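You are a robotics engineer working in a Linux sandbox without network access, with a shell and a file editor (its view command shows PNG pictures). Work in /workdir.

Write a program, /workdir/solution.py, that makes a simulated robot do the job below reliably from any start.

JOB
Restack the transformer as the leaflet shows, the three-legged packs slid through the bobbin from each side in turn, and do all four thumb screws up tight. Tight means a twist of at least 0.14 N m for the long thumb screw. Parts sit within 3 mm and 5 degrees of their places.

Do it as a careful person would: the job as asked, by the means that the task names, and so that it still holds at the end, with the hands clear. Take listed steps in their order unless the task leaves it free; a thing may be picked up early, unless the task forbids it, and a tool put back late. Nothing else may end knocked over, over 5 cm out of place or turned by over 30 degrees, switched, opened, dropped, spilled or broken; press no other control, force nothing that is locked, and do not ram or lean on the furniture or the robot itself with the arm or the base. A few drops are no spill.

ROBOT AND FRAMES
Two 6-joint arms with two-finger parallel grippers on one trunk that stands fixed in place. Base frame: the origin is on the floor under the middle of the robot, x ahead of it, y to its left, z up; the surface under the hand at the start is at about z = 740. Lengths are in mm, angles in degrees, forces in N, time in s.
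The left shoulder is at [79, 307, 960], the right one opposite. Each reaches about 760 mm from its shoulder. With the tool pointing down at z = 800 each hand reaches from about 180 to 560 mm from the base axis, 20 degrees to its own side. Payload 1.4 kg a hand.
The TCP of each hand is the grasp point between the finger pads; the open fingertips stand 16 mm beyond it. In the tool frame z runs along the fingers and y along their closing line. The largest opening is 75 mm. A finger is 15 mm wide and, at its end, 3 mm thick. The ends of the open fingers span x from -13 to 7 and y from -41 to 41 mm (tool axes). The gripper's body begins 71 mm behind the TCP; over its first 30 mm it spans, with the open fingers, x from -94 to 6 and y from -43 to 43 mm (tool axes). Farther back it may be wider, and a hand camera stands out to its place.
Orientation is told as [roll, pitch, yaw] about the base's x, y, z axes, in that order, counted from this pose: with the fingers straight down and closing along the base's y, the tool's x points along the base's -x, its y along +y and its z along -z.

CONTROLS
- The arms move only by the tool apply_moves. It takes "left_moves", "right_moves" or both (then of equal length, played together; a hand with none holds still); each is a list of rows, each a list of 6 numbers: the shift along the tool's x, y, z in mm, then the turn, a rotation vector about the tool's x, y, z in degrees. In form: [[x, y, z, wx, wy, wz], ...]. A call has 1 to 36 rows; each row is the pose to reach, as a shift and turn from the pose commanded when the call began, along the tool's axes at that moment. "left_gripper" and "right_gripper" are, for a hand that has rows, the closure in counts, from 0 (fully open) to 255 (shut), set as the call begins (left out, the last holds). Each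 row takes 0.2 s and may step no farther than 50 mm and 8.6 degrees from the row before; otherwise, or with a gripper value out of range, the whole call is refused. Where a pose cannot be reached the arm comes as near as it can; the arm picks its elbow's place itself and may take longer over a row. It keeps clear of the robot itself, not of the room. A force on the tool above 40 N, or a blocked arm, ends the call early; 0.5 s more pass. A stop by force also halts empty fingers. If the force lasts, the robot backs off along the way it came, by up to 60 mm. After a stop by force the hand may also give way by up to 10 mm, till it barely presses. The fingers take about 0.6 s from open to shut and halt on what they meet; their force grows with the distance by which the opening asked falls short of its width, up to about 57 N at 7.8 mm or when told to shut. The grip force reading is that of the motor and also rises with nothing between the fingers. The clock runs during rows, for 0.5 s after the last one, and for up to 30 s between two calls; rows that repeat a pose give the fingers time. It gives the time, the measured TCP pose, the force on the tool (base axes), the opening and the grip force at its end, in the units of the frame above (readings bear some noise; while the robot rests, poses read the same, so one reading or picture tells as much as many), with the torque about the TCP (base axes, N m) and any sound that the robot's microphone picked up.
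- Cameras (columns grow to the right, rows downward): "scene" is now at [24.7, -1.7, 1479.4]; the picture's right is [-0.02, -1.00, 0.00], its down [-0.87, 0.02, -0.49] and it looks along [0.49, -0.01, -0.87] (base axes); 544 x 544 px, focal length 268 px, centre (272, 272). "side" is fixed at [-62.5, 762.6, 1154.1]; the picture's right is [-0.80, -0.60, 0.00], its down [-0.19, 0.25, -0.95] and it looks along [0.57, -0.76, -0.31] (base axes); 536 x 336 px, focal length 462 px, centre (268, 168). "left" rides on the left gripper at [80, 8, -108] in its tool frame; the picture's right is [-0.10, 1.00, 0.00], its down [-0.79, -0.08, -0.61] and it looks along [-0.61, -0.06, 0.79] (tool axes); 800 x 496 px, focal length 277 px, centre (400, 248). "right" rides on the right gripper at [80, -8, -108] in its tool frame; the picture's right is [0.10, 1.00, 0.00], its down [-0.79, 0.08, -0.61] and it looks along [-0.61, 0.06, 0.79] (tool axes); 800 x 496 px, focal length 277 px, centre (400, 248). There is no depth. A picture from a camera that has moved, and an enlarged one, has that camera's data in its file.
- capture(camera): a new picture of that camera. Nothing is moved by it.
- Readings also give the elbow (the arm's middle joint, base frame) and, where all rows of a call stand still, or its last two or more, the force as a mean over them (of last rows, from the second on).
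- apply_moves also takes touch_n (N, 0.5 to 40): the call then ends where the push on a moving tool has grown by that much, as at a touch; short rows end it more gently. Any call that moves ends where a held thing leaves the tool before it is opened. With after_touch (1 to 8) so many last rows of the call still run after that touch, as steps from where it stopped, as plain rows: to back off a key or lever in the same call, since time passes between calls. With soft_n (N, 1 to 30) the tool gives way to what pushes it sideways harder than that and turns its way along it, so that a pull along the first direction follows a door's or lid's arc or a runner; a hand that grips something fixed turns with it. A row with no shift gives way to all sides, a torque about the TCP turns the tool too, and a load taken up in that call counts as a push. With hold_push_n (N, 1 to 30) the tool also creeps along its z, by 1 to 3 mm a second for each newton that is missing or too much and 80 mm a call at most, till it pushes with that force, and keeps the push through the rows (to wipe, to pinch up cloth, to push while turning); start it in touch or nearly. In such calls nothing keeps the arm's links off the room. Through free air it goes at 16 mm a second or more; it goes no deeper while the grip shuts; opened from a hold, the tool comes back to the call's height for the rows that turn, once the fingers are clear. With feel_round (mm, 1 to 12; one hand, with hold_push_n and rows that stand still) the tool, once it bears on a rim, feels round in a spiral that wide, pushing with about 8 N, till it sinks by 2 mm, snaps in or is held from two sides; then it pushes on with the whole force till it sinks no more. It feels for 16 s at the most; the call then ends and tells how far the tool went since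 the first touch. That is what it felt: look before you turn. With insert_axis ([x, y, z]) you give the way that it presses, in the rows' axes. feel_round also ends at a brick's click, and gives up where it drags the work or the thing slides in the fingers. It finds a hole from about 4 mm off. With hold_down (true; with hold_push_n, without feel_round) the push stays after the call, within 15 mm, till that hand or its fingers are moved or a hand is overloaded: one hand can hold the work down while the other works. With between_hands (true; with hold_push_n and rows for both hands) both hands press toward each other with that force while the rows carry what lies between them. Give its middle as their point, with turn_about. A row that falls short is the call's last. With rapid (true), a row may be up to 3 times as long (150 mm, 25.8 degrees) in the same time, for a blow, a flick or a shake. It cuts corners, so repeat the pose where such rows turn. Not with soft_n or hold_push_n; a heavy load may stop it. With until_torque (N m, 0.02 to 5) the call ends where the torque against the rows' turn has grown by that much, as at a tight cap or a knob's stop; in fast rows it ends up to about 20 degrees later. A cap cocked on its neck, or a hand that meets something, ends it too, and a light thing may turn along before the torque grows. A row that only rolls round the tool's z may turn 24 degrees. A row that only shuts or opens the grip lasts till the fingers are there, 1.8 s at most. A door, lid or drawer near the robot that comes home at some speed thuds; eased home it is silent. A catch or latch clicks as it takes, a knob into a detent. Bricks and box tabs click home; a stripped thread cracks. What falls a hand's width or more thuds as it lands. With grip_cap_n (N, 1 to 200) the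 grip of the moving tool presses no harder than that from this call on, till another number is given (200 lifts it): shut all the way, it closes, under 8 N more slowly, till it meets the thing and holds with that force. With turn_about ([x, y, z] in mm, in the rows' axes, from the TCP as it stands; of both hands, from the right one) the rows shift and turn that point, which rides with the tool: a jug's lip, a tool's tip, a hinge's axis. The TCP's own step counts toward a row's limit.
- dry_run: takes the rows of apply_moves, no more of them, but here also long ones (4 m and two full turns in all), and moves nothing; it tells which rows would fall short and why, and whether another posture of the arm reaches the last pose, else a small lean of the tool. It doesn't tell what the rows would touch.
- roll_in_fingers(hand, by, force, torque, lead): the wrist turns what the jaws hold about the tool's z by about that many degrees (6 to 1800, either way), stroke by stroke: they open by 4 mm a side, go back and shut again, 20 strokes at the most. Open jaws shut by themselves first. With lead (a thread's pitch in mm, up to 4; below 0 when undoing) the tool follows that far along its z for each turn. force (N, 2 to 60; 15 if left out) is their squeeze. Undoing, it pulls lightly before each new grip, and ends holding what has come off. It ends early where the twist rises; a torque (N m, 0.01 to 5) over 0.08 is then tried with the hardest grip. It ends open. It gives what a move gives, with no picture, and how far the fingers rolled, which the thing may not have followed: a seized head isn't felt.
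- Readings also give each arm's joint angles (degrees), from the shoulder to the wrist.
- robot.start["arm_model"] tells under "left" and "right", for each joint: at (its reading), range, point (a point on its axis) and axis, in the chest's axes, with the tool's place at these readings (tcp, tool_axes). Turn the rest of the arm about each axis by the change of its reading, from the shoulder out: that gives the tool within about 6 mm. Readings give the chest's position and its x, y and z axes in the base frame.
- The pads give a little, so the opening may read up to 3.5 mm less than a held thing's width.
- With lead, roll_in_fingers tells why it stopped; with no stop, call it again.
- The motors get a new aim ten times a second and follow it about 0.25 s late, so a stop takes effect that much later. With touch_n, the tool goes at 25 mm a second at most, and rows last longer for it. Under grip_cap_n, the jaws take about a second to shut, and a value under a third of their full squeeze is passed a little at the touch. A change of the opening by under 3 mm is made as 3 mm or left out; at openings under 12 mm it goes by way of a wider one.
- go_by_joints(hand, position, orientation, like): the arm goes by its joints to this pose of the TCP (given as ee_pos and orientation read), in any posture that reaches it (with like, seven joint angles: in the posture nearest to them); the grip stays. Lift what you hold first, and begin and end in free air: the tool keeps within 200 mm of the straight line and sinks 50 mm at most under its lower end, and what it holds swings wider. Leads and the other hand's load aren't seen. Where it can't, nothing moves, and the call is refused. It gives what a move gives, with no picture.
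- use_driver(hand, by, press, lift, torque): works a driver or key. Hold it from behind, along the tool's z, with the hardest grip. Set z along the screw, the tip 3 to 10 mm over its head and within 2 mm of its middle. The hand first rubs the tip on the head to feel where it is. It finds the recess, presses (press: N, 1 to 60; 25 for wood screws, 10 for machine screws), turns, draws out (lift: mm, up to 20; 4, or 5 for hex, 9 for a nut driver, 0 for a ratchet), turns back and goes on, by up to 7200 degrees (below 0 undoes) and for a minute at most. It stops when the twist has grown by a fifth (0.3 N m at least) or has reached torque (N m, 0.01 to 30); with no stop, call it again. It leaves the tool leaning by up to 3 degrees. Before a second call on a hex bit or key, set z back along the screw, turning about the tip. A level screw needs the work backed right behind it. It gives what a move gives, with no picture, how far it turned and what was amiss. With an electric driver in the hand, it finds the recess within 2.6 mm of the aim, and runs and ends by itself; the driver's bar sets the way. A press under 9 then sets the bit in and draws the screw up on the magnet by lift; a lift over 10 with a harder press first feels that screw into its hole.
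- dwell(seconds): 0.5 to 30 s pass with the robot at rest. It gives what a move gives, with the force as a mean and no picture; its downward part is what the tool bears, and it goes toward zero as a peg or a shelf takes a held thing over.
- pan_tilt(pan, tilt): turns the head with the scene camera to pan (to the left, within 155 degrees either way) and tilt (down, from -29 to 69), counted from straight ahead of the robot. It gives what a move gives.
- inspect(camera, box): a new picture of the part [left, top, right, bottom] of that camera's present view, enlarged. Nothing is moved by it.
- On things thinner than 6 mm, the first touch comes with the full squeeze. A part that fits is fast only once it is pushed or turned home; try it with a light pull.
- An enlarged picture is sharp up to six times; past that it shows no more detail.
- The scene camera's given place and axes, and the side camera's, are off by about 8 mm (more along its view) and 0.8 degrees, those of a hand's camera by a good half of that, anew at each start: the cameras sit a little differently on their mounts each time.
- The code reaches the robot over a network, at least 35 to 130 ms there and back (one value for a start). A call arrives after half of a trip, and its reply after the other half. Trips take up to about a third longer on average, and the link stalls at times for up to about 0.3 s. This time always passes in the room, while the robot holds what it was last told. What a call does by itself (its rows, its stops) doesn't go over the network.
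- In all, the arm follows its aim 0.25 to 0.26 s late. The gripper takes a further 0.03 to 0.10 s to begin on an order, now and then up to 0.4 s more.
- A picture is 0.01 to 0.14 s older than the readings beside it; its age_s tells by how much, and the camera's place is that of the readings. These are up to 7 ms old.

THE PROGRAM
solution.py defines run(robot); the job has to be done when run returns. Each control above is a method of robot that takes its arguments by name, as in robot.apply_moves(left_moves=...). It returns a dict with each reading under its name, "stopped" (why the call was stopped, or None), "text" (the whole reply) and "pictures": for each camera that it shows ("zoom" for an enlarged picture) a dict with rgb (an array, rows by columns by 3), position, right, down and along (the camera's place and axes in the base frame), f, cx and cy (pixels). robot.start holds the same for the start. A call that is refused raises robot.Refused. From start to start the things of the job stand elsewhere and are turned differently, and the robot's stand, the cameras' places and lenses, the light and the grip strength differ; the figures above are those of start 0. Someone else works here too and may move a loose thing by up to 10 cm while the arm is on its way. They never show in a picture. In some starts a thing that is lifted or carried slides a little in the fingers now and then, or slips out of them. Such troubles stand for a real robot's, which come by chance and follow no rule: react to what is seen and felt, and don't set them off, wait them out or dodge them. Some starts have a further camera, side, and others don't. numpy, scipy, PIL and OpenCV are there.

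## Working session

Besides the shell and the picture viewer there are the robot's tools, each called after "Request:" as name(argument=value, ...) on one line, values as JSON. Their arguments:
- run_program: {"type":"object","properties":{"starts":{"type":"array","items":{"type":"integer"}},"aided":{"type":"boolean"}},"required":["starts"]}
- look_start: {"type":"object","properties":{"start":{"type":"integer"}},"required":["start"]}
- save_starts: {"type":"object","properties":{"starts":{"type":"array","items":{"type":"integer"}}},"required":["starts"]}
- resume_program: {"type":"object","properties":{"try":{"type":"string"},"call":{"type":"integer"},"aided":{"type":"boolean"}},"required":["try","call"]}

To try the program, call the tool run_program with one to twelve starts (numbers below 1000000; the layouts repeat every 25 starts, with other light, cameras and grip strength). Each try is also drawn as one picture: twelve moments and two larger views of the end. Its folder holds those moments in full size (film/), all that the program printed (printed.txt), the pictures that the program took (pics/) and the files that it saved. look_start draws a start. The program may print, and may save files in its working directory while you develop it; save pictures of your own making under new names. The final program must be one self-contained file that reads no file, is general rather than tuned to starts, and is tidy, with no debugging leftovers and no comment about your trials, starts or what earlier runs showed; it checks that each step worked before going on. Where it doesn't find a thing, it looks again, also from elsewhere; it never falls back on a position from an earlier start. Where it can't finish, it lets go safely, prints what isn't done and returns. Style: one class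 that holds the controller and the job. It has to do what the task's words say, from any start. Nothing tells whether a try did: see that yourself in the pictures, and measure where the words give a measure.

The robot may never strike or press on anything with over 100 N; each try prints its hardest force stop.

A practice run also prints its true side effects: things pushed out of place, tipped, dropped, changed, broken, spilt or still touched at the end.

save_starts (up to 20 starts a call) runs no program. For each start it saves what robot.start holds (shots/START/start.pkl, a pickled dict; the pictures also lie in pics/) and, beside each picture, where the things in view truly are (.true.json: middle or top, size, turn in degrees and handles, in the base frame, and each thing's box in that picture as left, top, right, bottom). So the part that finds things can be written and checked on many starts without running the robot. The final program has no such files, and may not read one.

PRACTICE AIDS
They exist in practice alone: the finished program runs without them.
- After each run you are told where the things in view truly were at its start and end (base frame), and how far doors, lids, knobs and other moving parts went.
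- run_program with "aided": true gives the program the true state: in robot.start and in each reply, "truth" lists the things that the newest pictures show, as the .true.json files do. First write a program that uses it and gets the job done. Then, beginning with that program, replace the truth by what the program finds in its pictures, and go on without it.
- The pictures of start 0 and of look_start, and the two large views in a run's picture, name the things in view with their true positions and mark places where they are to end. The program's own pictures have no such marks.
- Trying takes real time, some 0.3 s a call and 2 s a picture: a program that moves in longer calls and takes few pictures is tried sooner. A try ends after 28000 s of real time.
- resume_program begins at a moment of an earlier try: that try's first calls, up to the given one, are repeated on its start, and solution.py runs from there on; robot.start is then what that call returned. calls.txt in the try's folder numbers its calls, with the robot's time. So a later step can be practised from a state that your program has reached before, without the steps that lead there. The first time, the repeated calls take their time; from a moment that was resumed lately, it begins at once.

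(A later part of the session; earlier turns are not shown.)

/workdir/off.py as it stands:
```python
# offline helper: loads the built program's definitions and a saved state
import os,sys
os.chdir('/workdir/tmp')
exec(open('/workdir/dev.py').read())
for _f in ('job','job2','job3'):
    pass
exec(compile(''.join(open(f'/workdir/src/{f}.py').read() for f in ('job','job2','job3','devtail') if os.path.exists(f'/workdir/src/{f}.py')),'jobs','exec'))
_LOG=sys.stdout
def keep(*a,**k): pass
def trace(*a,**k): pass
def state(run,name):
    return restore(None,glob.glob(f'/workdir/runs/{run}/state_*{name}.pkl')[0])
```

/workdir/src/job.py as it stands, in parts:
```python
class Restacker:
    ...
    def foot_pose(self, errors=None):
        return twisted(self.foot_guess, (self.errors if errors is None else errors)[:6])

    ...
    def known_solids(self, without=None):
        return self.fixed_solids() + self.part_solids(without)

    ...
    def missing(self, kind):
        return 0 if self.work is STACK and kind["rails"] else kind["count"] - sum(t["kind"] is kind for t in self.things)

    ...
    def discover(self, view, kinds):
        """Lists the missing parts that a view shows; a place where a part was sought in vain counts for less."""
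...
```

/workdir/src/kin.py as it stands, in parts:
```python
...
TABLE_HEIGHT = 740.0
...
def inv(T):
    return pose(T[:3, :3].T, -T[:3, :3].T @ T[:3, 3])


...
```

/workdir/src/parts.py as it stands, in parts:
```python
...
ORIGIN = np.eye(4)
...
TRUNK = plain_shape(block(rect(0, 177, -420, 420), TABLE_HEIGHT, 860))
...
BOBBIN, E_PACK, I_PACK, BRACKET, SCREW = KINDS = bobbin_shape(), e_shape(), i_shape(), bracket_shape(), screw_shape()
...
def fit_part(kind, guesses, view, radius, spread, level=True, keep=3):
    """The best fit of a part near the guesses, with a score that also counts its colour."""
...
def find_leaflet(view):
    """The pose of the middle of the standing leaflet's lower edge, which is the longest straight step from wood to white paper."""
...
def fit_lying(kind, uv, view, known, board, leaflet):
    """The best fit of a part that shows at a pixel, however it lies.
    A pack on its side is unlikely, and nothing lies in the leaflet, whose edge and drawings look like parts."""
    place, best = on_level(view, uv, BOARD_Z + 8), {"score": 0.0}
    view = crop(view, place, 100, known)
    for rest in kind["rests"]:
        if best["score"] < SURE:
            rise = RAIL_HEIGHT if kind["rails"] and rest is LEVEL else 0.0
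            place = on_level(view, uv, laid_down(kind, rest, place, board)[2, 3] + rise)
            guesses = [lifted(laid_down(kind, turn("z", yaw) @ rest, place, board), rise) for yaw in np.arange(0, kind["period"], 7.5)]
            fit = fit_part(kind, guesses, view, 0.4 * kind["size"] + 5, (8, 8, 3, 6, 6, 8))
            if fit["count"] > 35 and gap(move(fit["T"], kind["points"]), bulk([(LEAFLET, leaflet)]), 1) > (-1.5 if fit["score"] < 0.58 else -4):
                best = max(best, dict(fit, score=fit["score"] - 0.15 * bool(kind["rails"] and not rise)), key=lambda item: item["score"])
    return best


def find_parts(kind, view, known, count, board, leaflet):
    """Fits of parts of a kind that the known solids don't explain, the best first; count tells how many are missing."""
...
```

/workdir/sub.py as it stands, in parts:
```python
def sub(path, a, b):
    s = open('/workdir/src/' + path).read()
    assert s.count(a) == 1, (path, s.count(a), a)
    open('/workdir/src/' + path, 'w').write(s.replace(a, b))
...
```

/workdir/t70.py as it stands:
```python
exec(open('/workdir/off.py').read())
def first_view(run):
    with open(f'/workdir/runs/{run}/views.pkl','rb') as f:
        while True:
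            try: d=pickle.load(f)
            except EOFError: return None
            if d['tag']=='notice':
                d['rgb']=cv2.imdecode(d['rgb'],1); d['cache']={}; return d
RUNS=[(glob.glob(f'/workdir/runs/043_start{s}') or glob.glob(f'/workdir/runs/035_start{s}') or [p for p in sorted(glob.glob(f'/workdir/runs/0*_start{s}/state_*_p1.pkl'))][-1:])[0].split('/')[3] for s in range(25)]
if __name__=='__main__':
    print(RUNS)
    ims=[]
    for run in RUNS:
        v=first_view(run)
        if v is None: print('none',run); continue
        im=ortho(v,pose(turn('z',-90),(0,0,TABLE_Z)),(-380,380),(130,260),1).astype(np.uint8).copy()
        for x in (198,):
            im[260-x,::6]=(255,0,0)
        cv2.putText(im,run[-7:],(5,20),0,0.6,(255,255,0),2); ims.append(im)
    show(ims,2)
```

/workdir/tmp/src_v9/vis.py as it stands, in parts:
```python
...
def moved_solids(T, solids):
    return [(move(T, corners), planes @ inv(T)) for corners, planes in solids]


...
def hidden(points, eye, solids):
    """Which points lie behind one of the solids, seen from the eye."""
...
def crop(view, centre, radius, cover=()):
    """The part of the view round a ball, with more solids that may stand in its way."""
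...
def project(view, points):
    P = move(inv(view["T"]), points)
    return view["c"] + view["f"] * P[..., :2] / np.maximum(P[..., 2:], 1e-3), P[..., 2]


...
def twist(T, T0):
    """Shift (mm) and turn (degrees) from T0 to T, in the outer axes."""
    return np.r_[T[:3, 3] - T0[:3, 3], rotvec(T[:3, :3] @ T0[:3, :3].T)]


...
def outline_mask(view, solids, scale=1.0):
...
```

```bash
cd /workdir && sed -n 1,410p src/vis.py
```

```text
# ---------------------------------------------------------------- shapes
FACES = 16


def move(T, points):
    return np.asarray(points, float) @ T[:3, :3].T + T[:3, 3]


def rect(x0, x1, y0, y1):
    return [(x0, y0), (x1, y0), (x1, y1), (x0, y1)]


def circle(x, y, r, n=12):
    a = np.arange(n) * 2 * np.pi / n
    return np.c_[x + r * np.cos(a), y + r * np.sin(a)]


def solid(points, grow=-0.2):
    """Convex body round the points, as its corners and a fixed number of planes."""
    planes = np.unique(np.round(ConvexHull(points).equations, 5), axis=0)
    planes[:, 3] -= grow
    return np.asarray(points, float), np.resize(planes, (FACES, 4))


def block(outline, z0, z1, grow=-0.2):
    return solid([(x, y, z) for x, y in outline for z in (z0, z1)], grow)


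def moved_solids(T, solids):
    return [(move(T, corners), planes @ inv(T)) for corners, planes in solids]


def line(a, b, n1, n2, weight=1.0, gap=2.0):
    """Samples along an edge: point, direction, the two faces' normals, weight (under zero if it shows only as an outline)."""
    a, b = np.array(a, float), np.array(b, float)
    n = max(int(np.linalg.norm(b - a) / gap), 1)
    points = a + (b - a) * ((np.arange(n) + 0.5) / n)[:, None]
    return np.c_[points, np.tile(np.r_[unit(b - a), n1, n2, weight], (n, 1))]


def prism(outline, z0, z1, top=1.0, bottom=0.5, upright=0.5, gap=2.0):
    """Edge samples of an upright prism; a clockwise outline makes a hole."""
    P = np.array(outline, float)
    normals = [np.r_[unit([b[1] - a[1], a[0] - b[0]]), 0] for a, b in zip(P, np.roll(P, -1, 0))]
    rows = []
    for i, (a, b) in enumerate(zip(P, np.roll(P, -1, 0))):
        rows += [line([*a, z1], [*b, z1], normals[i], (0, 0, 1), top, gap),
                 line([*a, z0], [*b, z0], normals[i], (0, 0, -1), bottom, gap),
                 line([*a, z0], [*a, z1], normals[i], normals[i - 1], upright, gap)]
    rows = np.vstack(rows)
    return rows[rows[:, 12] != 0]


def ring(x, y, z, r, up=1.0, weight=1.0, n=12):
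    """Edge samples of a bore's mouth in a level face."""
    P = circle(0, 0, 1, n)
    face = np.tile([0, 0, up], (n, 1))
    return np.c_[P * r + [x, y], np.full(n, z), -P[:, 1], P[:, 0], np.zeros(n), face, face, np.full(n, weight)]


def moved_edges(T, E):
    R = T[:3, :3].T
    return np.c_[move(T, E[:, :3]), E[:, 3:6] @ R, E[:, 6:9] @ R, E[:, 9:12] @ R, E[:, 12]]


def rim(z, r, slants, weight, n):
    """Edge samples round the z axis, between two faces that slant by these degrees from facing outward to facing up."""
    E = ring(0, 0, z, r, 1, weight, n)
    for k, a in zip((6, 9), np.radians(slants)):
        E[:, k:k + 3] = np.c_[E[:, :2] / r * np.cos(a), np.full(n, np.sin(a))]
    return E


def shape(edges, solids, rounds=(), **traits):
    """A model: edges and upright cones (base, both radii, height, weight) to be seen, solids and points that take up room."""
    points = np.vstack([corners for corners, _ in solids] + [E[:, :3] for E in edges])
    points = points[np.unique(np.round(points / 2.5), axis=0, return_index=True)[1]]
    return {"edges": np.vstack(edges), "solids": list(solids), "rounds": list(rounds), "points": points, **traits}


def bulk(items):
    """Models at their poses, merged for clearance tests."""
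    solids = [s for model, T in items for s in moved_solids(T, model["solids"])]
    return {"points": np.vstack([move(T, model["points"]) for model, T in items]), "planes": np.array([s[1] for s in solids]),
            "low": np.array([s[0].min(0) for s in solids]), "high": np.array([s[0].max(0) for s in solids])}


def gap(points, body, far):
    """A lower bound of the distance from the points to the body's solids, far at the most."""
    near = ((points[:, None] > body["low"] - far) & (points[:, None] < body["high"] + far)).all(2)
    if not near.any():
        return far
    points, planes = points[near.any(1)], body["planes"][near.any(0)].reshape(-1, 4)
    return min(far, float((points @ planes[:, :3].T + planes[:, 3]).reshape(len(points), -1, FACES).max(2).min()))


def clearance(body, T, world, far=15.0):
    points = move(inv(T), world["points"])
    points = points[((points > body["low"].min(0) - far) & (points < body["high"].max(0) + far)).all(1)]
    return min(gap(points, body, far), gap(move(T, body["points"]), world, far))


def in_line(solids, eye, centre, radius):
    """The solids that may stand between the eye and a ball."""
    kept = []
    for item in solids:
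        middle = item[0].mean(0)
        share = np.clip((middle - eye) @ (centre - eye) / ((centre - eye) @ (centre - eye)), 0, 1)
        if np.linalg.norm(eye + share * (centre - eye) - middle) < np.linalg.norm(item[0] - middle, axis=1).max() + radius * share:
            kept.append(item)
    return kept


def hidden(points, eye, solids):
    """Which points lie behind one of the solids, seen from the eye."""
    if not len(solids) or not len(points):
        return np.zeros(len(points), bool)
    planes = np.concatenate([s[1] for s in solids])
    a = (points @ planes[:, :3].T + planes[:, 3]).reshape(len(points), -1, FACES)
    b = (planes[:, :3] @ eye + planes[:, 3]).reshape(1, -1, FACES) - a
    t = -a / np.where(np.abs(b) < 1e-9, 1e-9, b)
    enter = np.where(b < 0, t, 0).max(2)
    leave = np.where(b >= 0, t, 1).min(2)
    return (enter < leave).any(1)


def seen_edges(model, T, view):
    """The model's edge samples that the view should show, in the model's frame."""
    eye = move(inv(T), view["T"][:3, 3])
    E = [model["edges"]]
    for base, r0, r1, height, weight in model["rounds"]:
        sight = eye - base
        tangent = (r0 + (r1 - r0) * sight[2] / height) / max(np.hypot(sight[0], sight[1]), 1)
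        for sign in (1, -1) if abs(tangent) < 0.95 else ():
            out = turn("z", bearing(sight) + sign * np.degrees(np.arccos(tangent)))[:, 0]
            E.append(line(base + r0 * out, base + r1 * out + [0, 0, height], unit(sight), out, weight, min(1.2, height / 6)))
    E = np.vstack(E)
    ray = eye - E[:, :3]
    ray /= np.linalg.norm(ray, axis=1)[:, None]
    facing = np.c_[(ray * E[:, 6:9]).sum(1), (ray * E[:, 9:12]).sum(1)]
    E = E[(facing.max(1) > 0.08) & ((E[:, 12] > 0) | (facing.min(1) < 0))]
    E[:, 12] = np.abs(E[:, 12])
    uv, depth = project(view, move(T, E[:, :3]))
    h, w = view["rgb"].shape[:2]
    E = E[(depth > 20) & (uv[:, 0] > 3) & (uv[:, 0] < w - 4) & (uv[:, 1] > 3) & (uv[:, 1] < h - 4)]
    E = E[~hidden(E[:, :3], eye, model["solids"])]
    return E[~hidden(move(T, E[:, :3]), view["T"][:3, 3], view["cover"])]


# ---------------------------------------------------------------- pictures
def camera_pose(picture):
    U, _, V = np.linalg.svd(np.array([picture["right"], picture["down"], picture["along"]], float).T)
    return pose(U @ V, picture["position"])


def make_view(picture, T, cover=()):
    """A picture with its camera's pose and the solids that stand in its way."""
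    rgb = np.ascontiguousarray(picture["rgb"][:, :, :3])
    return {"rgb": rgb, "f": picture["f"], "c": np.array([picture["cx"], picture["cy"]]) - 0.5, "T": T, "cover": list(cover),
            "cast": np.median(tints(rgb[::8, ::8]).reshape(-1, 3), axis=0), "cache": {}}


def tints(rgb):
    """Redness, blueness and brightness, as logarithms."""
    L = np.log(rgb.astype(np.float32) + 2)
    return np.stack([L[..., 0] - L[..., 1], L[..., 2] - L[..., 1], L[..., 1]], -1)


def crop(view, centre, radius, cover=()):
    """The part of the view round a ball, with more solids that may stand in its way."""
    uv, depth = project(view, centre)
    half, size = radius * view["f"] / max(depth, 40), view["rgb"].shape[1::-1]
    low = np.clip(uv - half, 0, np.subtract(size, 16)).astype(int)
    high = np.clip(uv + half, low + 16, size).astype(int)
    part = dict(view, rgb=view["rgb"][low[1]:high[1], low[0]:high[0]], c=view["c"] - low, cache={})
    part["cover"] = in_line(view["cover"] + list(cover), view["T"][:3, 3], centre, radius)
    return part


def project(view, points):
    P = move(inv(view["T"]), points)
    return view["c"] + view["f"] * P[..., :2] / np.maximum(P[..., 2:], 1e-3), P[..., 2]


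def ray_of(view, uv):
    uv = np.asarray(uv, float)
    return np.concatenate([(uv - view["c"]) / view["f"], np.ones_like(uv[..., :1])], -1) @ view["T"][:3, :3].T


def on_level(view, uv, z):
    ray, eye = ray_of(view, uv), view["T"][:3, 3]
    return eye + ray * (z - eye[2]) / ray[..., 2:]


def slopes(image, blur):
    """Colour gradients, relative to the brightness round about."""
    image = cv2.GaussianBlur(image.astype(np.float32), (0, 0), blur)
    level = cv2.GaussianBlur(image.mean(2), (0, 0), 4 * blur)[:, :, None] + 25
    return [cv2.Sobel(image, cv2.CV_32F, dx, 1 - dx) * (blur / 8) / level for dx in (1, 0)]


def sample(image, uv):
    uv = uv.astype(np.float32)
    return cv2.remap(image, uv[..., 0], uv[..., 1], cv2.INTER_LINEAR, borderMode=cv2.BORDER_REPLICATE)


def strength(g):
    return g / (g + 0.04)


def edge_geometry(view, T, E):
    P = move(T, E[:, :3])
    uv, depth = project(view, P)
    along = project(view, P + 0.1 * E[:, 3:6] @ T[:3, :3].T)[0] - uv
    along /= np.linalg.norm(along, axis=1)[:, None] + 1e-9
    return P, uv, np.c_[-along[:, 1], along[:, 0]], depth


def edge_offsets(view, uv, normal, reach):
    """For each sample, how far along its normal the picture's edge lies (px), and how strong it is."""
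    if "slopes" not in view["cache"]:
        view["cache"]["slopes"] = slopes(view["rgb"], 1.0)
    gx, gy = view["cache"]["slopes"]
    steps = np.arange(-int(reach) - 2, int(reach) + 3)
    at = uv[:, None] + steps[None, :, None] * normal[:, None]
    along = (normal[:, ::-1] * [1, -1])[:, None]
    across = sum(sample(gx, at + k * along) * normal[:, 0, None, None] + sample(gy, at + k * along) * normal[:, 1, None, None]
                 for k in (-1.5, 0, 1.5)) / 3
    g = np.linalg.norm(across, axis=2)
    peak = (g[:, 1:-1] >= g[:, :-2]) & (g[:, 1:-1] > g[:, 2:])
    merit = peak * strength(g[:, 1:-1]) * np.exp(-0.5 * (steps[1:-1] / (0.7 * reach + 0.5)) ** 2)
    k, i = merit.argmax(1) + 1, np.arange(len(uv))
    a, b, c = g[i, k - 1], g[i, k], g[i, k + 1]
    offset = steps[k] + np.clip(0.5 * (a - c) / np.minimum(a - 2 * b + c, -1e-6), -0.5, 0.5)
    return offset, np.where(peak.any(1), np.clip((b - 0.006) / (b + 0.02), 0, 1), 0)


def twist(T, T0):
    """Shift (mm) and turn (degrees) from T0 to T, in the outer axes."""
    return np.r_[T[:3, 3] - T0[:3, 3], rotvec(T[:3, :3] @ T0[:3, :3].T)]


def twisted(T, d):
    return pose(from_rotvec(d[3:]) @ T[:3, :3], T[:3, 3] + d[:3])


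def refine(model, T, views, spread, prior=None, reaches=(1.6, 1.0, 0.6, 0.4, 0.3)):
    """Fits the model's pose to the pictures' edges; spread is the prior's 6 deviations or its information matrix.
    The faces may all seem a little farther out or in, so that a small part's size says less about its distance."""
    prior = T if prior is None else prior
    spread = np.asarray(spread, float)
    known = np.diag(np.r_[np.zeros(6), model.get("swell", 1e-3) ** -2])
    known[:6, :6] = spread if spread.ndim == 2 else np.diag(1 / spread ** 2)
    info, match, count = known, 0.0, 0
    for step, reach in enumerate(reaches):
        if step in (0, 2):
            visible = [seen_edges(model, T, view) for view in views]
        rows = []
        for view, E in zip(views, visible):
            if not len(E):
                continue
            P, uv, normal, depth = edge_geometry(view, T, E)
            scale = view["f"] / depth
            span = max(reach * np.median(scale), 1.5)
            offset, firm = edge_offsets(view, uv, normal, span)
            lateral = np.c_[normal, -((uv - view["c"]) * normal).sum(1) / view["f"]] @ view["T"][:3, :3].T
            swell = np.clip((lateral @ T[:3, :3] * (E[:, 6:9] + E[:, 9:12])).sum(1), -1, 1)
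            J = np.c_[lateral, np.radians(np.cross(P - T[:3, 3], lateral)), swell]
            rows.append(np.c_[J, offset / scale, firm, E[:, 12], np.maximum(0.4 * reach, 0.6 / scale)])
        if not rows:
            break
        rows = np.vstack(rows)
        J, (miss, firm, weight, soft), d = rows[:, :7], rows[:, 7:].T, np.zeros(7)
        for _ in range(4):
            near = 1 / (1 + ((miss - J @ d) / soft) ** 2) ** 2
            w = near * firm * weight / (2.5 * soft) ** 2
            info = known + J.T @ (J * w[:, None])
            d = np.linalg.solve(info, J.T @ (w * miss) - known[:, :6] @ twist(T, prior))
        T = twisted(T, d[:6])
        match, count = float((np.sqrt(near) * firm * weight).sum() / weight.sum()), len(rows)
    return {"T": T, "match": match, "count": count, "info": info[:6, :6]}


def evidence(fit):
    """How many more of a fit's samples lie on edges than would by chance."""
    return (fit["match"] - 0.25) * fit["count"]


def trusted(fit):
    """Whether a fit of the work is more than chance; the more samples it has, the smaller a share of them need match."""
    return fit["match"] > 0.25 + 0.17 * min(1.0, np.sqrt(200 / max(fit["count"], 1)))


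def polish(model, fit, views, spread, prior):
    """Tries the fit's neighbours too, since a highlight or a shadow beside an edge can hold it."""
    axes = views[0]["T"][:3, :3].T * [[1.3], [1.3], [3.0]]
    for shift in np.vstack([axes, -axes]):
        fit = max(fit, refine(model, shifted(fit["T"], shift), views, spread, prior, (1.0, 0.6, 0.4, 0.3)), key=evidence)
    return fit


def coarse_maps(view, scale):
    """The picture shrunk, as edge strengths in eight directions."""
    key = ("coarse", scale)
    if key not in view["cache"]:
        small = cv2.resize(view["rgb"], None, fx=scale, fy=scale, interpolation=cv2.INTER_AREA)
        gx, gy = slopes(small, 0.7)
        maps = []
        for a in np.arange(8) * np.pi / 8:
            across = np.linalg.norm(gx * np.float32(np.cos(a)) + gy * np.float32(np.sin(a)), axis=2)
            along = np.linalg.norm(gy * np.float32(np.cos(a)) - gx * np.float32(np.sin(a)), axis=2)
            maps.append(cv2.GaussianBlur(strength(np.maximum(across - 0.8 * along, 0)), (0, 0), 0.7))
        view["cache"][key] = maps
    return view["cache"][key]


def shifted_sum(maps, which, uv, weight, radius):
    """Weighted sum of map values at the points, for every shift within the radius."""
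    h, w = maps[0].shape
    total = np.zeros((2 * radius + 1, 2 * radius + 1), np.float32)
    for k, (u, v), gain in zip(which, np.round(uv).astype(int).tolist(), weight.tolist()):
        u0, u1, v0, v1 = max(u - radius, 0), min(u + radius + 1, w), max(v - radius, 0), min(v + radius + 1, h)
        if u1 > u0 and v1 > v0:
            total[v0 - v + radius:v1 - v + radius, u0 - u + radius:u1 - u + radius] += gain * maps[k][v0:v1, u0:u1]
    return total


def outline_mask(view, solids, scale=1.0):
    h, w = view["rgb"].shape[:2]
    mask = np.zeros((int(round(h * scale)), int(round(w * scale))), np.uint8)
    for corners, _ in solids:
        uv, depth = project(view, corners)
        if depth.min() > 5:
            cv2.fillConvexPoly(mask, cv2.convexHull(np.round(((uv + 0.5) * scale - 0.5) * 8).astype(np.int32)), 1, shift=3)
    return mask


def scale_for(view, point, grain):
    """The shrinking that leaves about grain mm a pixel at the point, and the pixels a mm that remain."""
    per_mm = view["f"] / max(project(view, point)[1], 40)
    scale = float(min(1.0, 2 ** (np.round(2 * np.log2(1 / (grain * per_mm))) / 2)))
    return scale, per_mm * scale


def colour_map(view, colour, scale):
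    """How much each pixel looks like the colour, from 0 to 1, compared with the wood."""
    if (colour, scale) not in view["cache"]:
        small = cv2.GaussianBlur(cv2.resize(view["rgb"], None, fx=scale, fy=scale, interpolation=cv2.INTER_AREA), (0, 0), 0.8)
        red, blue, light = np.moveaxis(tints(small) - view["cast"], -1, 0)
        plain = np.clip((0.17 - red + blue) / 0.1, 0, 1)
        grey, dark = (blue - red - 0.08) / 0.16, (-light - 0.45) / 0.45
        maps = {"blue": (blue - red - 0.5) / 0.25, "brass": (-blue - 0.12) / 0.15 * np.clip((0.28 - red) / 0.1, 0, 1),
                "coil": (red - blue - 0.35) / 0.2, "steel": np.maximum(grey, dark * plain) * (blue - red < 0.75)}
        view["cache"][colour, scale] = np.clip(maps[colour], 0, 1).astype(np.float32)
    return view["cache"][colour, scale]


def colour_shares(model, T, view, scale, radius):
    """How much of the model's colour there is inside its outline and round that, for every shift within the radius."""
    corners = move(T, model["painted"])
    free = 1 - outline_mask(view, [item for item in view["cover"] if item[0][:, 2].max() > corners[..., 2].mean()], scale)
    inside = outline_mask(view, [(c, None) for c in corners], scale)
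    border = cv2.dilate(inside, np.ones((9, 9), np.uint8)) - cv2.dilate(inside, np.ones((3, 3), np.uint8))
    shares = []
    for mask in (inside, border):
        uv = np.argwhere(mask * free)[:, ::-1]
        uv = uv[::len(uv) // 60 + 1]
        shares.append(shifted_sum([colour_map(view, model["colour"], scale)], [0] * len(uv), uv, np.full(len(uv), 1 / (len(uv) + 3)), radius))
    return shares


def search(model, guesses, view, radius, level=False, grain=0.6, keep=3):
    """Slides each guessed pose over the picture, by up to radius mm; gives the best poses."""
    scale, per_mm = scale_for(view, guesses[0][:3, 3], grain)
    maps, r = coarse_maps(view, scale), int(radius * per_mm) + 1
    grid = np.arange(-r, r + 1) / r
    cost = 0.04 * (grid[:, None] ** 2 + grid[None, :] ** 2)
    found = []
    for T in guesses:
        E = seen_edges(model, T, view)
        if len(E) < 12:
            continue
        E = E[::len(E) // 200 + 1]
        _, uv, normal, _ = edge_geometry(view, T, E)
        which = np.round(np.arctan2(normal[:, 1], normal[:, 0]) * 8 / np.pi).astype(int) % 8
        score = shifted_sum(maps, which, (uv + 0.5) * scale - 0.5, E[:, 12] / (E[:, 12].sum() + 10), r) - cost
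        if level and "colour" in model:
            inside, border = colour_shares(model, T, view, scale, r)
            score = score + 0.3 * (inside - 0.6 * border)
        for _ in range(2):
            v, u = np.unravel_index(score.argmax(), score.shape)
            centre, depth = project(view, T[:3, 3])
            at = centre + np.array([u - r, v - r]) / scale
            p = on_level(view, at, T[2, 3]) if level else view["T"][:3, 3] + ray_of(view, at) * depth
            found.append((float(score[v, u]), pose(T[:3, :3], p)))
            score[max(v - 3, 0):v + 4, max(u - 3, 0):u + 4] = -1
    return [T for _, T in sorted(found, key=lambda item: -item[0])[:keep]]


def blobs(view, colour, size, point, known=()):
    """Pixels where patches of the colour, about size mm across, are densest, the densest first."""
    scale, per_mm = scale_for(view, point, 1.5)
    image = colour_map(view, colour, scale) * (1 - outline_mask(view, view["cover"] + list(known), scale))
    sigma = 0.3 * size * per_mm
    image = cv2.GaussianBlur(image, (0, 0), sigma) - 0.7 * cv2.GaussianBlur(image, (0, 0), 2.5 * sigma)
    peaks = np.argwhere((image >= cv2.dilate(image, np.ones((int(2 * sigma) | 1,) * 2, np.uint8))) & (image > 0.08))
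    peaks = peaks[np.argsort(-image[tuple(peaks.T)])]
    return (peaks[:, ::-1] + 0.5) / scale - 0.5
```

```bash
cd /workdir && cat > t82.py <<'E'
exec(open('/workdir/t70.py').read().split("if __name__")[0])
run=RUNS[16]
job=state(run,'p1'); v=first_view(run)
print(job.foot_pose().round(1), TABLE_HEIGHT, v['T'].round(1), len(v['cover']), v['rgb'].shape)
tr=moved_solids(inv(job.foot_pose()),TRUNK['solids'])
print(tr[0][0].round(), project(v,tr[0][0]))
m=outline_mask(v,tr); print(m.mean())
print(hidden(np.array([[0,0,0.],[0,200,0]]),v['T'][:3,3],tr))
job.things=[]; job.rails=[]; job.ghosts=[]
job.leaflet=find_leaflet(v)
job.discover(v,[BOBBIN]); print(len(job.things))
E
python3 t82.py; grep -n "TABLE_EDGE_X\|FAR_X" src/*.py | head
```

```text
[[  1.   -0.    0.  514.1]
 [  0.    1.   -0.   -2.7]
 [ -0.    0.    1.  773.1]
 [  0.    0.    0.    1. ]] 740.0 [[  -0.    -0.8    0.5 -477.7]
 [  -1.     0.     0.    25.3]
 [  -0.    -0.5   -0.8  712.3]
 [   0.     0.     0.     1. ]] 24 (1088, 2176, 3)
[[-530. -397.  -34.]
 [-530. -397.   86.]
 [-353. -404.  -34.]
 [-353. -404.   86.]
 [-321.  435.  -34.]
 [-321.  435.   86.]
 [-497.  442.  -35.]
 [-498.  442.   85.]] (array([[2240.34, 1805.75],
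       [2483.01, 1841.91],
       [2092.92, 1270.59],
       [2271.93, 1209.56],
       [  68.83, 1194.21],
       [ -92.57, 1122.57],
       [ -95.21, 1700.24],
       [-317.85, 1714.4 ]]), array([601.5 , 499.95, 695.7 , 594.16, 716.09, 614.54, 621.88, 520.34]))
0.0
[False False]
0
src/job.py:22:        self.leaflet = pose(None, (FAR_X - 80, 0, TABLE_Z))
src/job.py:315:        uv = project(dict(self.lenses["scene"], T=self.scene_pose), move(self.board, [(x, y, BOARD_Z) for x in (TABLE_EDGE_X, FAR_X) for y in (-490, 490)]))[0]
src/parts.py:4:TABLE_Z, BOARD_Z, PLATE_Z, TABLE_EDGE_X, FAR_X = -34.0, -22.0, -10.0, -205.0, 260.0
src/parts.py:215:    x, y = np.meshgrid(np.arange(145.0, FAR_X + 10), np.arange(-520.0, 521, 4), indexing="ij")
src/parts.py:216:    blue, best = np.log(view["rgb"][:, :, 2].astype(np.float32) + 8), (0.4, pose(None, (FAR_X, 0, TABLE_Z)))
src/parts.py:251:    for uv in seeds[(x > TABLE_EDGE_X) & (x < FAR_X) & (np.abs(y) < 510) & (ray_of(view, seeds)[:, 2] < -0.2)][:2 * count + 7]:
src/parts.py:257:        if fit["score"] > LIKELY + 0.04 and TABLE_EDGE_X < (inv(board) @ fit["T"])[0, 3] < FAR_X:
```

```bash
cd /workdir && cat >> t82.py <<'E'
print(twist(job.leaflet,ORIGIN), job.missing(BOBBIN), job.board)
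f=find_parts(BOBBIN, v, job.known_solids(), 1, job.board, job.board@job.leaflet); print([(x['score'],x['T'][:3,3]) for x in f])
def log(*a): print(*a)
job.discover(v,[BOBBIN]); print(len(job.things))
E
python3 t82.py 2>&1 | tail -12; cat dev.py | head -40; cat src/devtail.py
```

```text
       [ -92.57, 1122.57],
       [ -95.21, 1700.24],
       [-317.85, 1714.4 ]]), array([601.5 , 499.95, 695.7 , 594.16, 716.09, 614.54, 621.88, 520.34]))
0.0
[False False]
0
[225.43  26.81 -34.     0.     0.    -7.5 ] 1 [[1. 0. 0. 0.]
 [0. 1. 0. 0.]
 [0. 0. 1. 0.]
 [0. 0. 0. 1.]]
[]
0
import sys,pickle,os,time,glob
for _f in ('kin','vis','parts','arm'):
    if os.path.exists(f'/workdir/src/{_f}.py'): exec(compile(open(f'/workdir/src/{_f}.py').read(),_f,'exec'))
from PIL import Image
np.set_printoptions(precision=2,suppress=True,linewidth=200)
def load(run):
    D=pickle.load(open(f'/workdir/runs/{run}/data.pkl','rb'))
    for d in D: d['pic']['rgb']=cv2.imdecode(d['pic']['rgb'],1)
    return D
def show(ims,cols=2,scale=1.0,out='/workdir/tmp/a.png'):
    ims=[cv2.resize(i,None,fx=scale,fy=scale,interpolation=cv2.INTER_AREA if scale<1 else cv2.INTER_CUBIC) for i in ims]
    ims=[np.dstack([i]*3) if i.ndim==2 else i for i in ims]
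    w=max(i.shape[1] for i in ims);h=max(i.shape[0] for i in ims)
    m=np.zeros((h*((len(ims)+cols-1)//cols),w*cols,3),np.uint8)
    for k,i in enumerate(ims): m[(k//cols)*h:(k//cols)*h+i.shape[0],(k%cols)*w:(k%cols)*w+i.shape[1]]=i
    Image.fromarray(m).save(out)
def draw(view,items,img=None,others=(),gain=1.0):
    img=(255*(view['rgb']/255.)**(1/gain)).astype(np.uint8) if img is None else img
    for k,(m,T) in enumerate(items):
        E=seen_edges(m,T,view)
        for u,v in project(view,move(T,E[:,:3]))[0]:
            cv2.circle(img,(int(u*16),int(v*16)),14,[(0,255,0),(255,0,255),(0,255,255),(255,0,0)][k%4],-1,cv2.LINE_AA,4)
    return img
def ortho(view,T,x,y,res=10,grid=0):
    u,v=np.meshgrid(np.arange(x[0],x[1],1/res),np.arange(y[1],y[0],-1/res))
    img=sample(view['rgb'],project(view,move(T,np.dstack([u,v,0*u])))[0])
    if grid:
        for a in np.arange(np.ceil(x[0]/grid)*grid,x[1],grid):
            for b in np.arange(np.ceil(y[0]/grid)*grid,y[1],grid):
                cv2.circle(img,(int(round((a-x[0])*res)),int(round((y[1]-b)*res))),2 if a==0 or b==0 else 1,(0,255,0) if a%10==0 and b%10==0 else (255,0,255),-1)
    return img
def fit_shape(build,par,free,groups,spread,reaches=(1.2,0.8,0.5,0.3,0.3),others=()):
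    """groups: list of [views,T]"""
    par=dict(par)
    for reach in reaches:
        M=build(**par); Ms=[build(**{**par,k:par[k]+1e-4}) for k in free]
        H=np.eye(len(free))*0.05; g=np.zeros(len(free)); ms=[]
        for G in groups:
            f=refine(M,G[1],G[0],spread,reaches=(reach,reach)); G[1]=T=f['T']; ms.append(f['match'])
            Js=[];ys=[];ws=[]


# ---- development only
import time, pickle, traceback, os
np.set_printoptions(precision=2, suppress=True, linewidth=200)
_LOG = open('log.txt', 'w')
_T0 = time.time()
_S = {'calls': 0, 'clock': 0.0, 'truth': {}, 'kept': 0}
BUDGET, TROUBLES = 1e9, 1000
_RUN = {'troubles': 0}
class Enough(Exception):
    pass
def log(*a):
    if a and isinstance(a[0], str) and a[0] == 'TROUBLE':
        _RUN['troubles'] += 1
    print('[%4d c%4d t%4d cpu%4d]' % (time.time() - _T0, _S['calls'], _S['clock'], time.process_time()), *a, file=_LOG, flush=True)
def keep(job, view, tag, **extra):
    _S['kept'] += 1
    d = {k: v for k, v in view.items() if k != 'cache'}
    d['rgb'] = cv2.imencode('.jpg', view['rgb'], [cv2.IMWRITE_JPEG_QUALITY, 96])[1]
    d.update(extra, tag=tag, call=_S['calls'], tools={h: job.tool_pose(h) for h in SIDE}, mounts={h: job.mount(h) for h in SIDE},
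             things=[dict(_flat(t), T=job.pose_of(t)) for t in job.things], held=None if job.held is None else _flat(job.held), truth=_S.get('last_truth'), foot=_S.get('foot'),
             reply={k: v for k, v in job.reply.items() if k not in ('pictures', 'text', 'arm_model', 'truth')})
    with open('views.pkl', 'ab') as f:
        pickle.dump(d, f)
def trace(job, hand, T, attempt):
    with open('trace.txt', 'a') as f:
        print(_S['calls'], int(hand == 'left'), attempt, *np.r_[job.joints_for(hand, T), job.joints(hand), inverse(hand, job.command[hand]), twist(T, job.tool_pose(hand))].round(3), file=f)
def _flat(t):
    return dict(t, kind=[k is t['kind'] for k in KINDS].index(True))
class Counted:
    def __init__(self, robot):
        self._r, self.start, self.Refused = robot, robot.start, robot.Refused
        for t in robot.start.get('truth', []):
            if 'board' in t['name']:
                _S['foot'] = np.array([t['centre'][0] + 10, t['centre'][1], 774.0])
    def __getattr__(self, name):
        f = getattr(self._r, name)
        def call(**k):
            if time.time() - _RUN.setdefault('t0', time.time()) > BUDGET or _RUN['troubles'] > TROUBLES:
                raise Enough()
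            _S['calls'] += 1
            r = f(**k)
            if 'first' not in _RUN:
                _RUN.update(first=1, t0=time.time())
            _S['clock'] = r.get('clock', _S['clock'])
            if r.get('truth'):
                _S['last_truth'] = r['truth']
                for t in r['truth']:
                    if 'foot' not in _S and ('board' in t['name'] or 'foot' in t['name']):
                        _S['foot'] = np.array([t['centre'][0] + 10 * ('board' in t['name']), t['centre'][1], 774.0])
            for line in r.get('text', '').split('\n'):
                if any(w in line.lower() for w in ('sound', 'heard', 'thud', 'click', 'crack')):
                    log('SOUND', line[:200])
            return r
        return call
def truths(near=None, radius=60):
    out = []
    for t in _S.get('last_truth') or []:
        p = np.array(t['centre']) - _S.get('foot', 0)
        if 'board' not in t['name'] and (near is None or np.linalg.norm(p - near) < radius):
            out.append('%s %d %d %d y%d t%d' % (t['name'][:4], *p, t.get('yaw') or 0, t.get('tilt') or 0))
    return out
def tell(job, c, z, yaw, tag):
    r, hand = job.reply, c['hand']
    head = np.r_[c['axis'], z]
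    T = top_grip(head, yaw, c['pitch'])
    truth = _S.get('last_truth') or []
    t = [(x['centre'][2], x['yaw']) for x in truth if 'long' in x['name'] and np.linalg.norm(np.array(x['centre'][:2]) - _S.get('foot', np.zeros(3))[:2] - head[:2]) < 20]
    f = [(x['centre'][:2], x['yaw']) for x in truth if 'foot' in x['name']]
    log('   ' + tag, round(yaw), 'ax %.2f' % job.twist_felt(c), 'o', r[hand + '_opening'], r[hand + '_grip_force'], 'miss', twist(job.tool_pose(hand), T).round(1), t, f)
def checkpoint(job, name):
    d = {k: v for k, v in job.__dict__.items() if k not in ('robot', 'things', 'held', 'rails', 'work', 'mishaps', 'packs')}
    d['squared'] = job.work is STACK
    d['reply'] = {k: v for k, v in job.reply.items() if k not in ('pictures',)}
    d['lenses'] = {c: dict(v, rgb=v['rgb'].shape) for c, v in job.lenses.items()}
    d['things'] = [_flat(t) for t in job.things]
    d['held'] = None if job.held is None else [t is job.held for t in job.things].index(True)
    d['rails'] = [([k['rails'] is m for k in KINDS].index(True), T) for m, T in job.rails]
    pickle.dump((d, dict(_S)), open('state_%04d_%s.pkl' % (_S['calls'], name), 'wb'))
    log('CHECKPOINT', name)
def restore(robot, path):
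    d, s = pickle.load(open(path, 'rb'))
    job = Restacker.__new__(Restacker)
    job.__dict__.update(d)
    _S.update(s)
    job.robot = robot
    job.__dict__.setdefault('board', ORIGIN)
    job.__dict__.setdefault('retreat', None)
    job.__dict__.setdefault('leaflet', pose(None, (188, 0, TABLE_Z)))
    job.__dict__.setdefault('ghosts', [])
    job.__dict__.setdefault('failed_grips', [])
    job.__dict__.setdefault('ready', True)
    job.mishaps = (RuntimeError, ValueError) + ((robot.Refused,) if robot else ())
    job.lenses = {c: dict(v, rgb=np.zeros(v['rgb'], np.uint8)) for c, v in d['lenses'].items()}
    job.things = [dict(t, kind=KINDS[t['kind']]) for t in d['things']]
    job.work = FOOT
    for t in job.things:
        t.setdefault('flush', d.get('flush', False) and t['kind'] is BRACKET), t.setdefault('snug', False), t.setdefault('doubted', False)
    if d.get('squared'):
        job.work, job.things = STACK, [t for t in job.things if not t['kind']['rails']]
    job.held = None if d['held'] is None else job.things[d['held']]
    job.rails = [(KINDS[k]['rails'], T) for k, T in d['rails']]
    return job
def run(robot):
    robot = Counted(robot)
    try:
        job = restore(robot, RESUME) if RESUME else Restacker(robot)
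        main(job)
    except Exception:
        log(traceback.format_exc())
        print(traceback.format_exc()[-400:])
```

```bash
cd /workdir && python3 - <<'E'
from sub import *
sub('parts.py','''    view = crop(view, place, 100, known)
    for rest''','''    part = crop(view, place, 100, known)
    for rest''')
sub('parts.py','''fit = fit_part(kind, guesses, view, 0.4 * kind["size"] + 5''','''fit = fit_part(kind, guesses, part, 0.4 * kind["size"] + 5''')
E
export OMP_NUM_THREADS=1 OPENBLAS_NUM_THREADS=1;  (python3 t72.py 16 0 1 2 3 4 5 6 7 8 9 10 11 > tmp/o1.txt 2>&1 &) ; python3 t72.py 15 12 13 14 17 18 19 20 21 22 23 24 > tmp/o2.txt 2>&1; sleep 25; cat tmp/o1.txt tmp/o2.txt
```

```text
043_start16 [0, 0, 0, 0, 1] bad [] miss [] [225.  27.  -7.] 24
035_start0 [0, 0, 0, 0, 1] bad [] miss [('long ', [135.0, -189.0, -16.0])] [221. -25.  -6.] 20
035_start1 [0, 0, 0, 0, 1] bad [] miss [] [230.  12. -10.] 20
031_start2 [0, 0, 0, 0, 0] bad [('brack', [6.0, -407.0, -26.0], 11)] miss [('clamp', [17.0, -409.0, -27.0])] [216. -44.  -2.] 19
035_start3 [0, 0, 0, 0, 0] bad [] miss [] [227.  18.   6.] 19
035_start4 [0, 0, 0, 0, 0] bad [] miss [] [227. -38. -11.] 15
043_start5 [0, 0, 0, 0, 0] bad [] miss [] [187.   0.   0.] 24
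035_start6 [0, 0, 0, 0, 0] bad [] miss [] [217. -29.   5.] 25
035_start7 [0, 0, 0, 0, 0] bad [] miss [] [228.  72.   4.] 22
035_start8 [0, 0, 0, 0, 2] bad [] miss [('long ', [133.0, -4.0, -11.0])] [228.  32.  10.] 22
035_start9 [0, 0, 0, 0, 2] bad [] miss [] [206.  37.   8.] 21
035_start10 [0, 0, 0, 0, 1] bad [] miss [('long ', [89.0, -217.0, -13.0])] [220.  -3.  -5.] 24
031_start11 [0, 0, 0, 0, 0] bad [] miss [] [214. -19.   4.] 23
043_start15 [0, 0, 0, 0, 1] bad [] miss [('long ', [-163.0, -247.0, -20.0])] [ 212. -113.    3.] 23
035_start12 [0, 0, 0, 0, 0] bad [] miss [] [196.  64.   4.] 23
035_start13 [0, 0, 0, 0, 2] bad [] miss [('long ', [162.0, -225.0, -21.0]), ('long ', [157.0, -124.0, -16.0])] [190.  52.   0.] 19
043_start14 [0, 0, 0, 0, 0] bad [] miss [] [210. -64.  10.] 21
043_start17 [0, 0, 0, 0, 0] bad [('strai', [13.0, -258.0, -17.0], 5)] miss [] [235. -18.   4.] 20
043_start18 [0, 0, 0, 0, 1] bad [] miss [] [188.   0.   0.] 21
043_start19 [0, 0, 0, 0, 0] bad [] miss [] [188.   0.   0.] 22
043_start20 [0, 0, 0, 0, 0] bad [] miss [] [208. -12. -10.] 24
043_start21 [0, 0, 0, 0, 1] bad [] miss [('long ', [146.0, -272.0, -20.0])] [239.  13.  -8.] 23
043_start22 [0, 0, 0, 0, 0] bad [] miss [] [212. -14.   7.] 22
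043_start23 [0, 0, 0, 0, 1] bad [] miss [('long ', [159.0, -181.0, -16.0])] [188.   4.   0.] 20
043_start24 [0, 0, 0, 0, 0] bad [] miss [] [189.   4.   0.] 24
```

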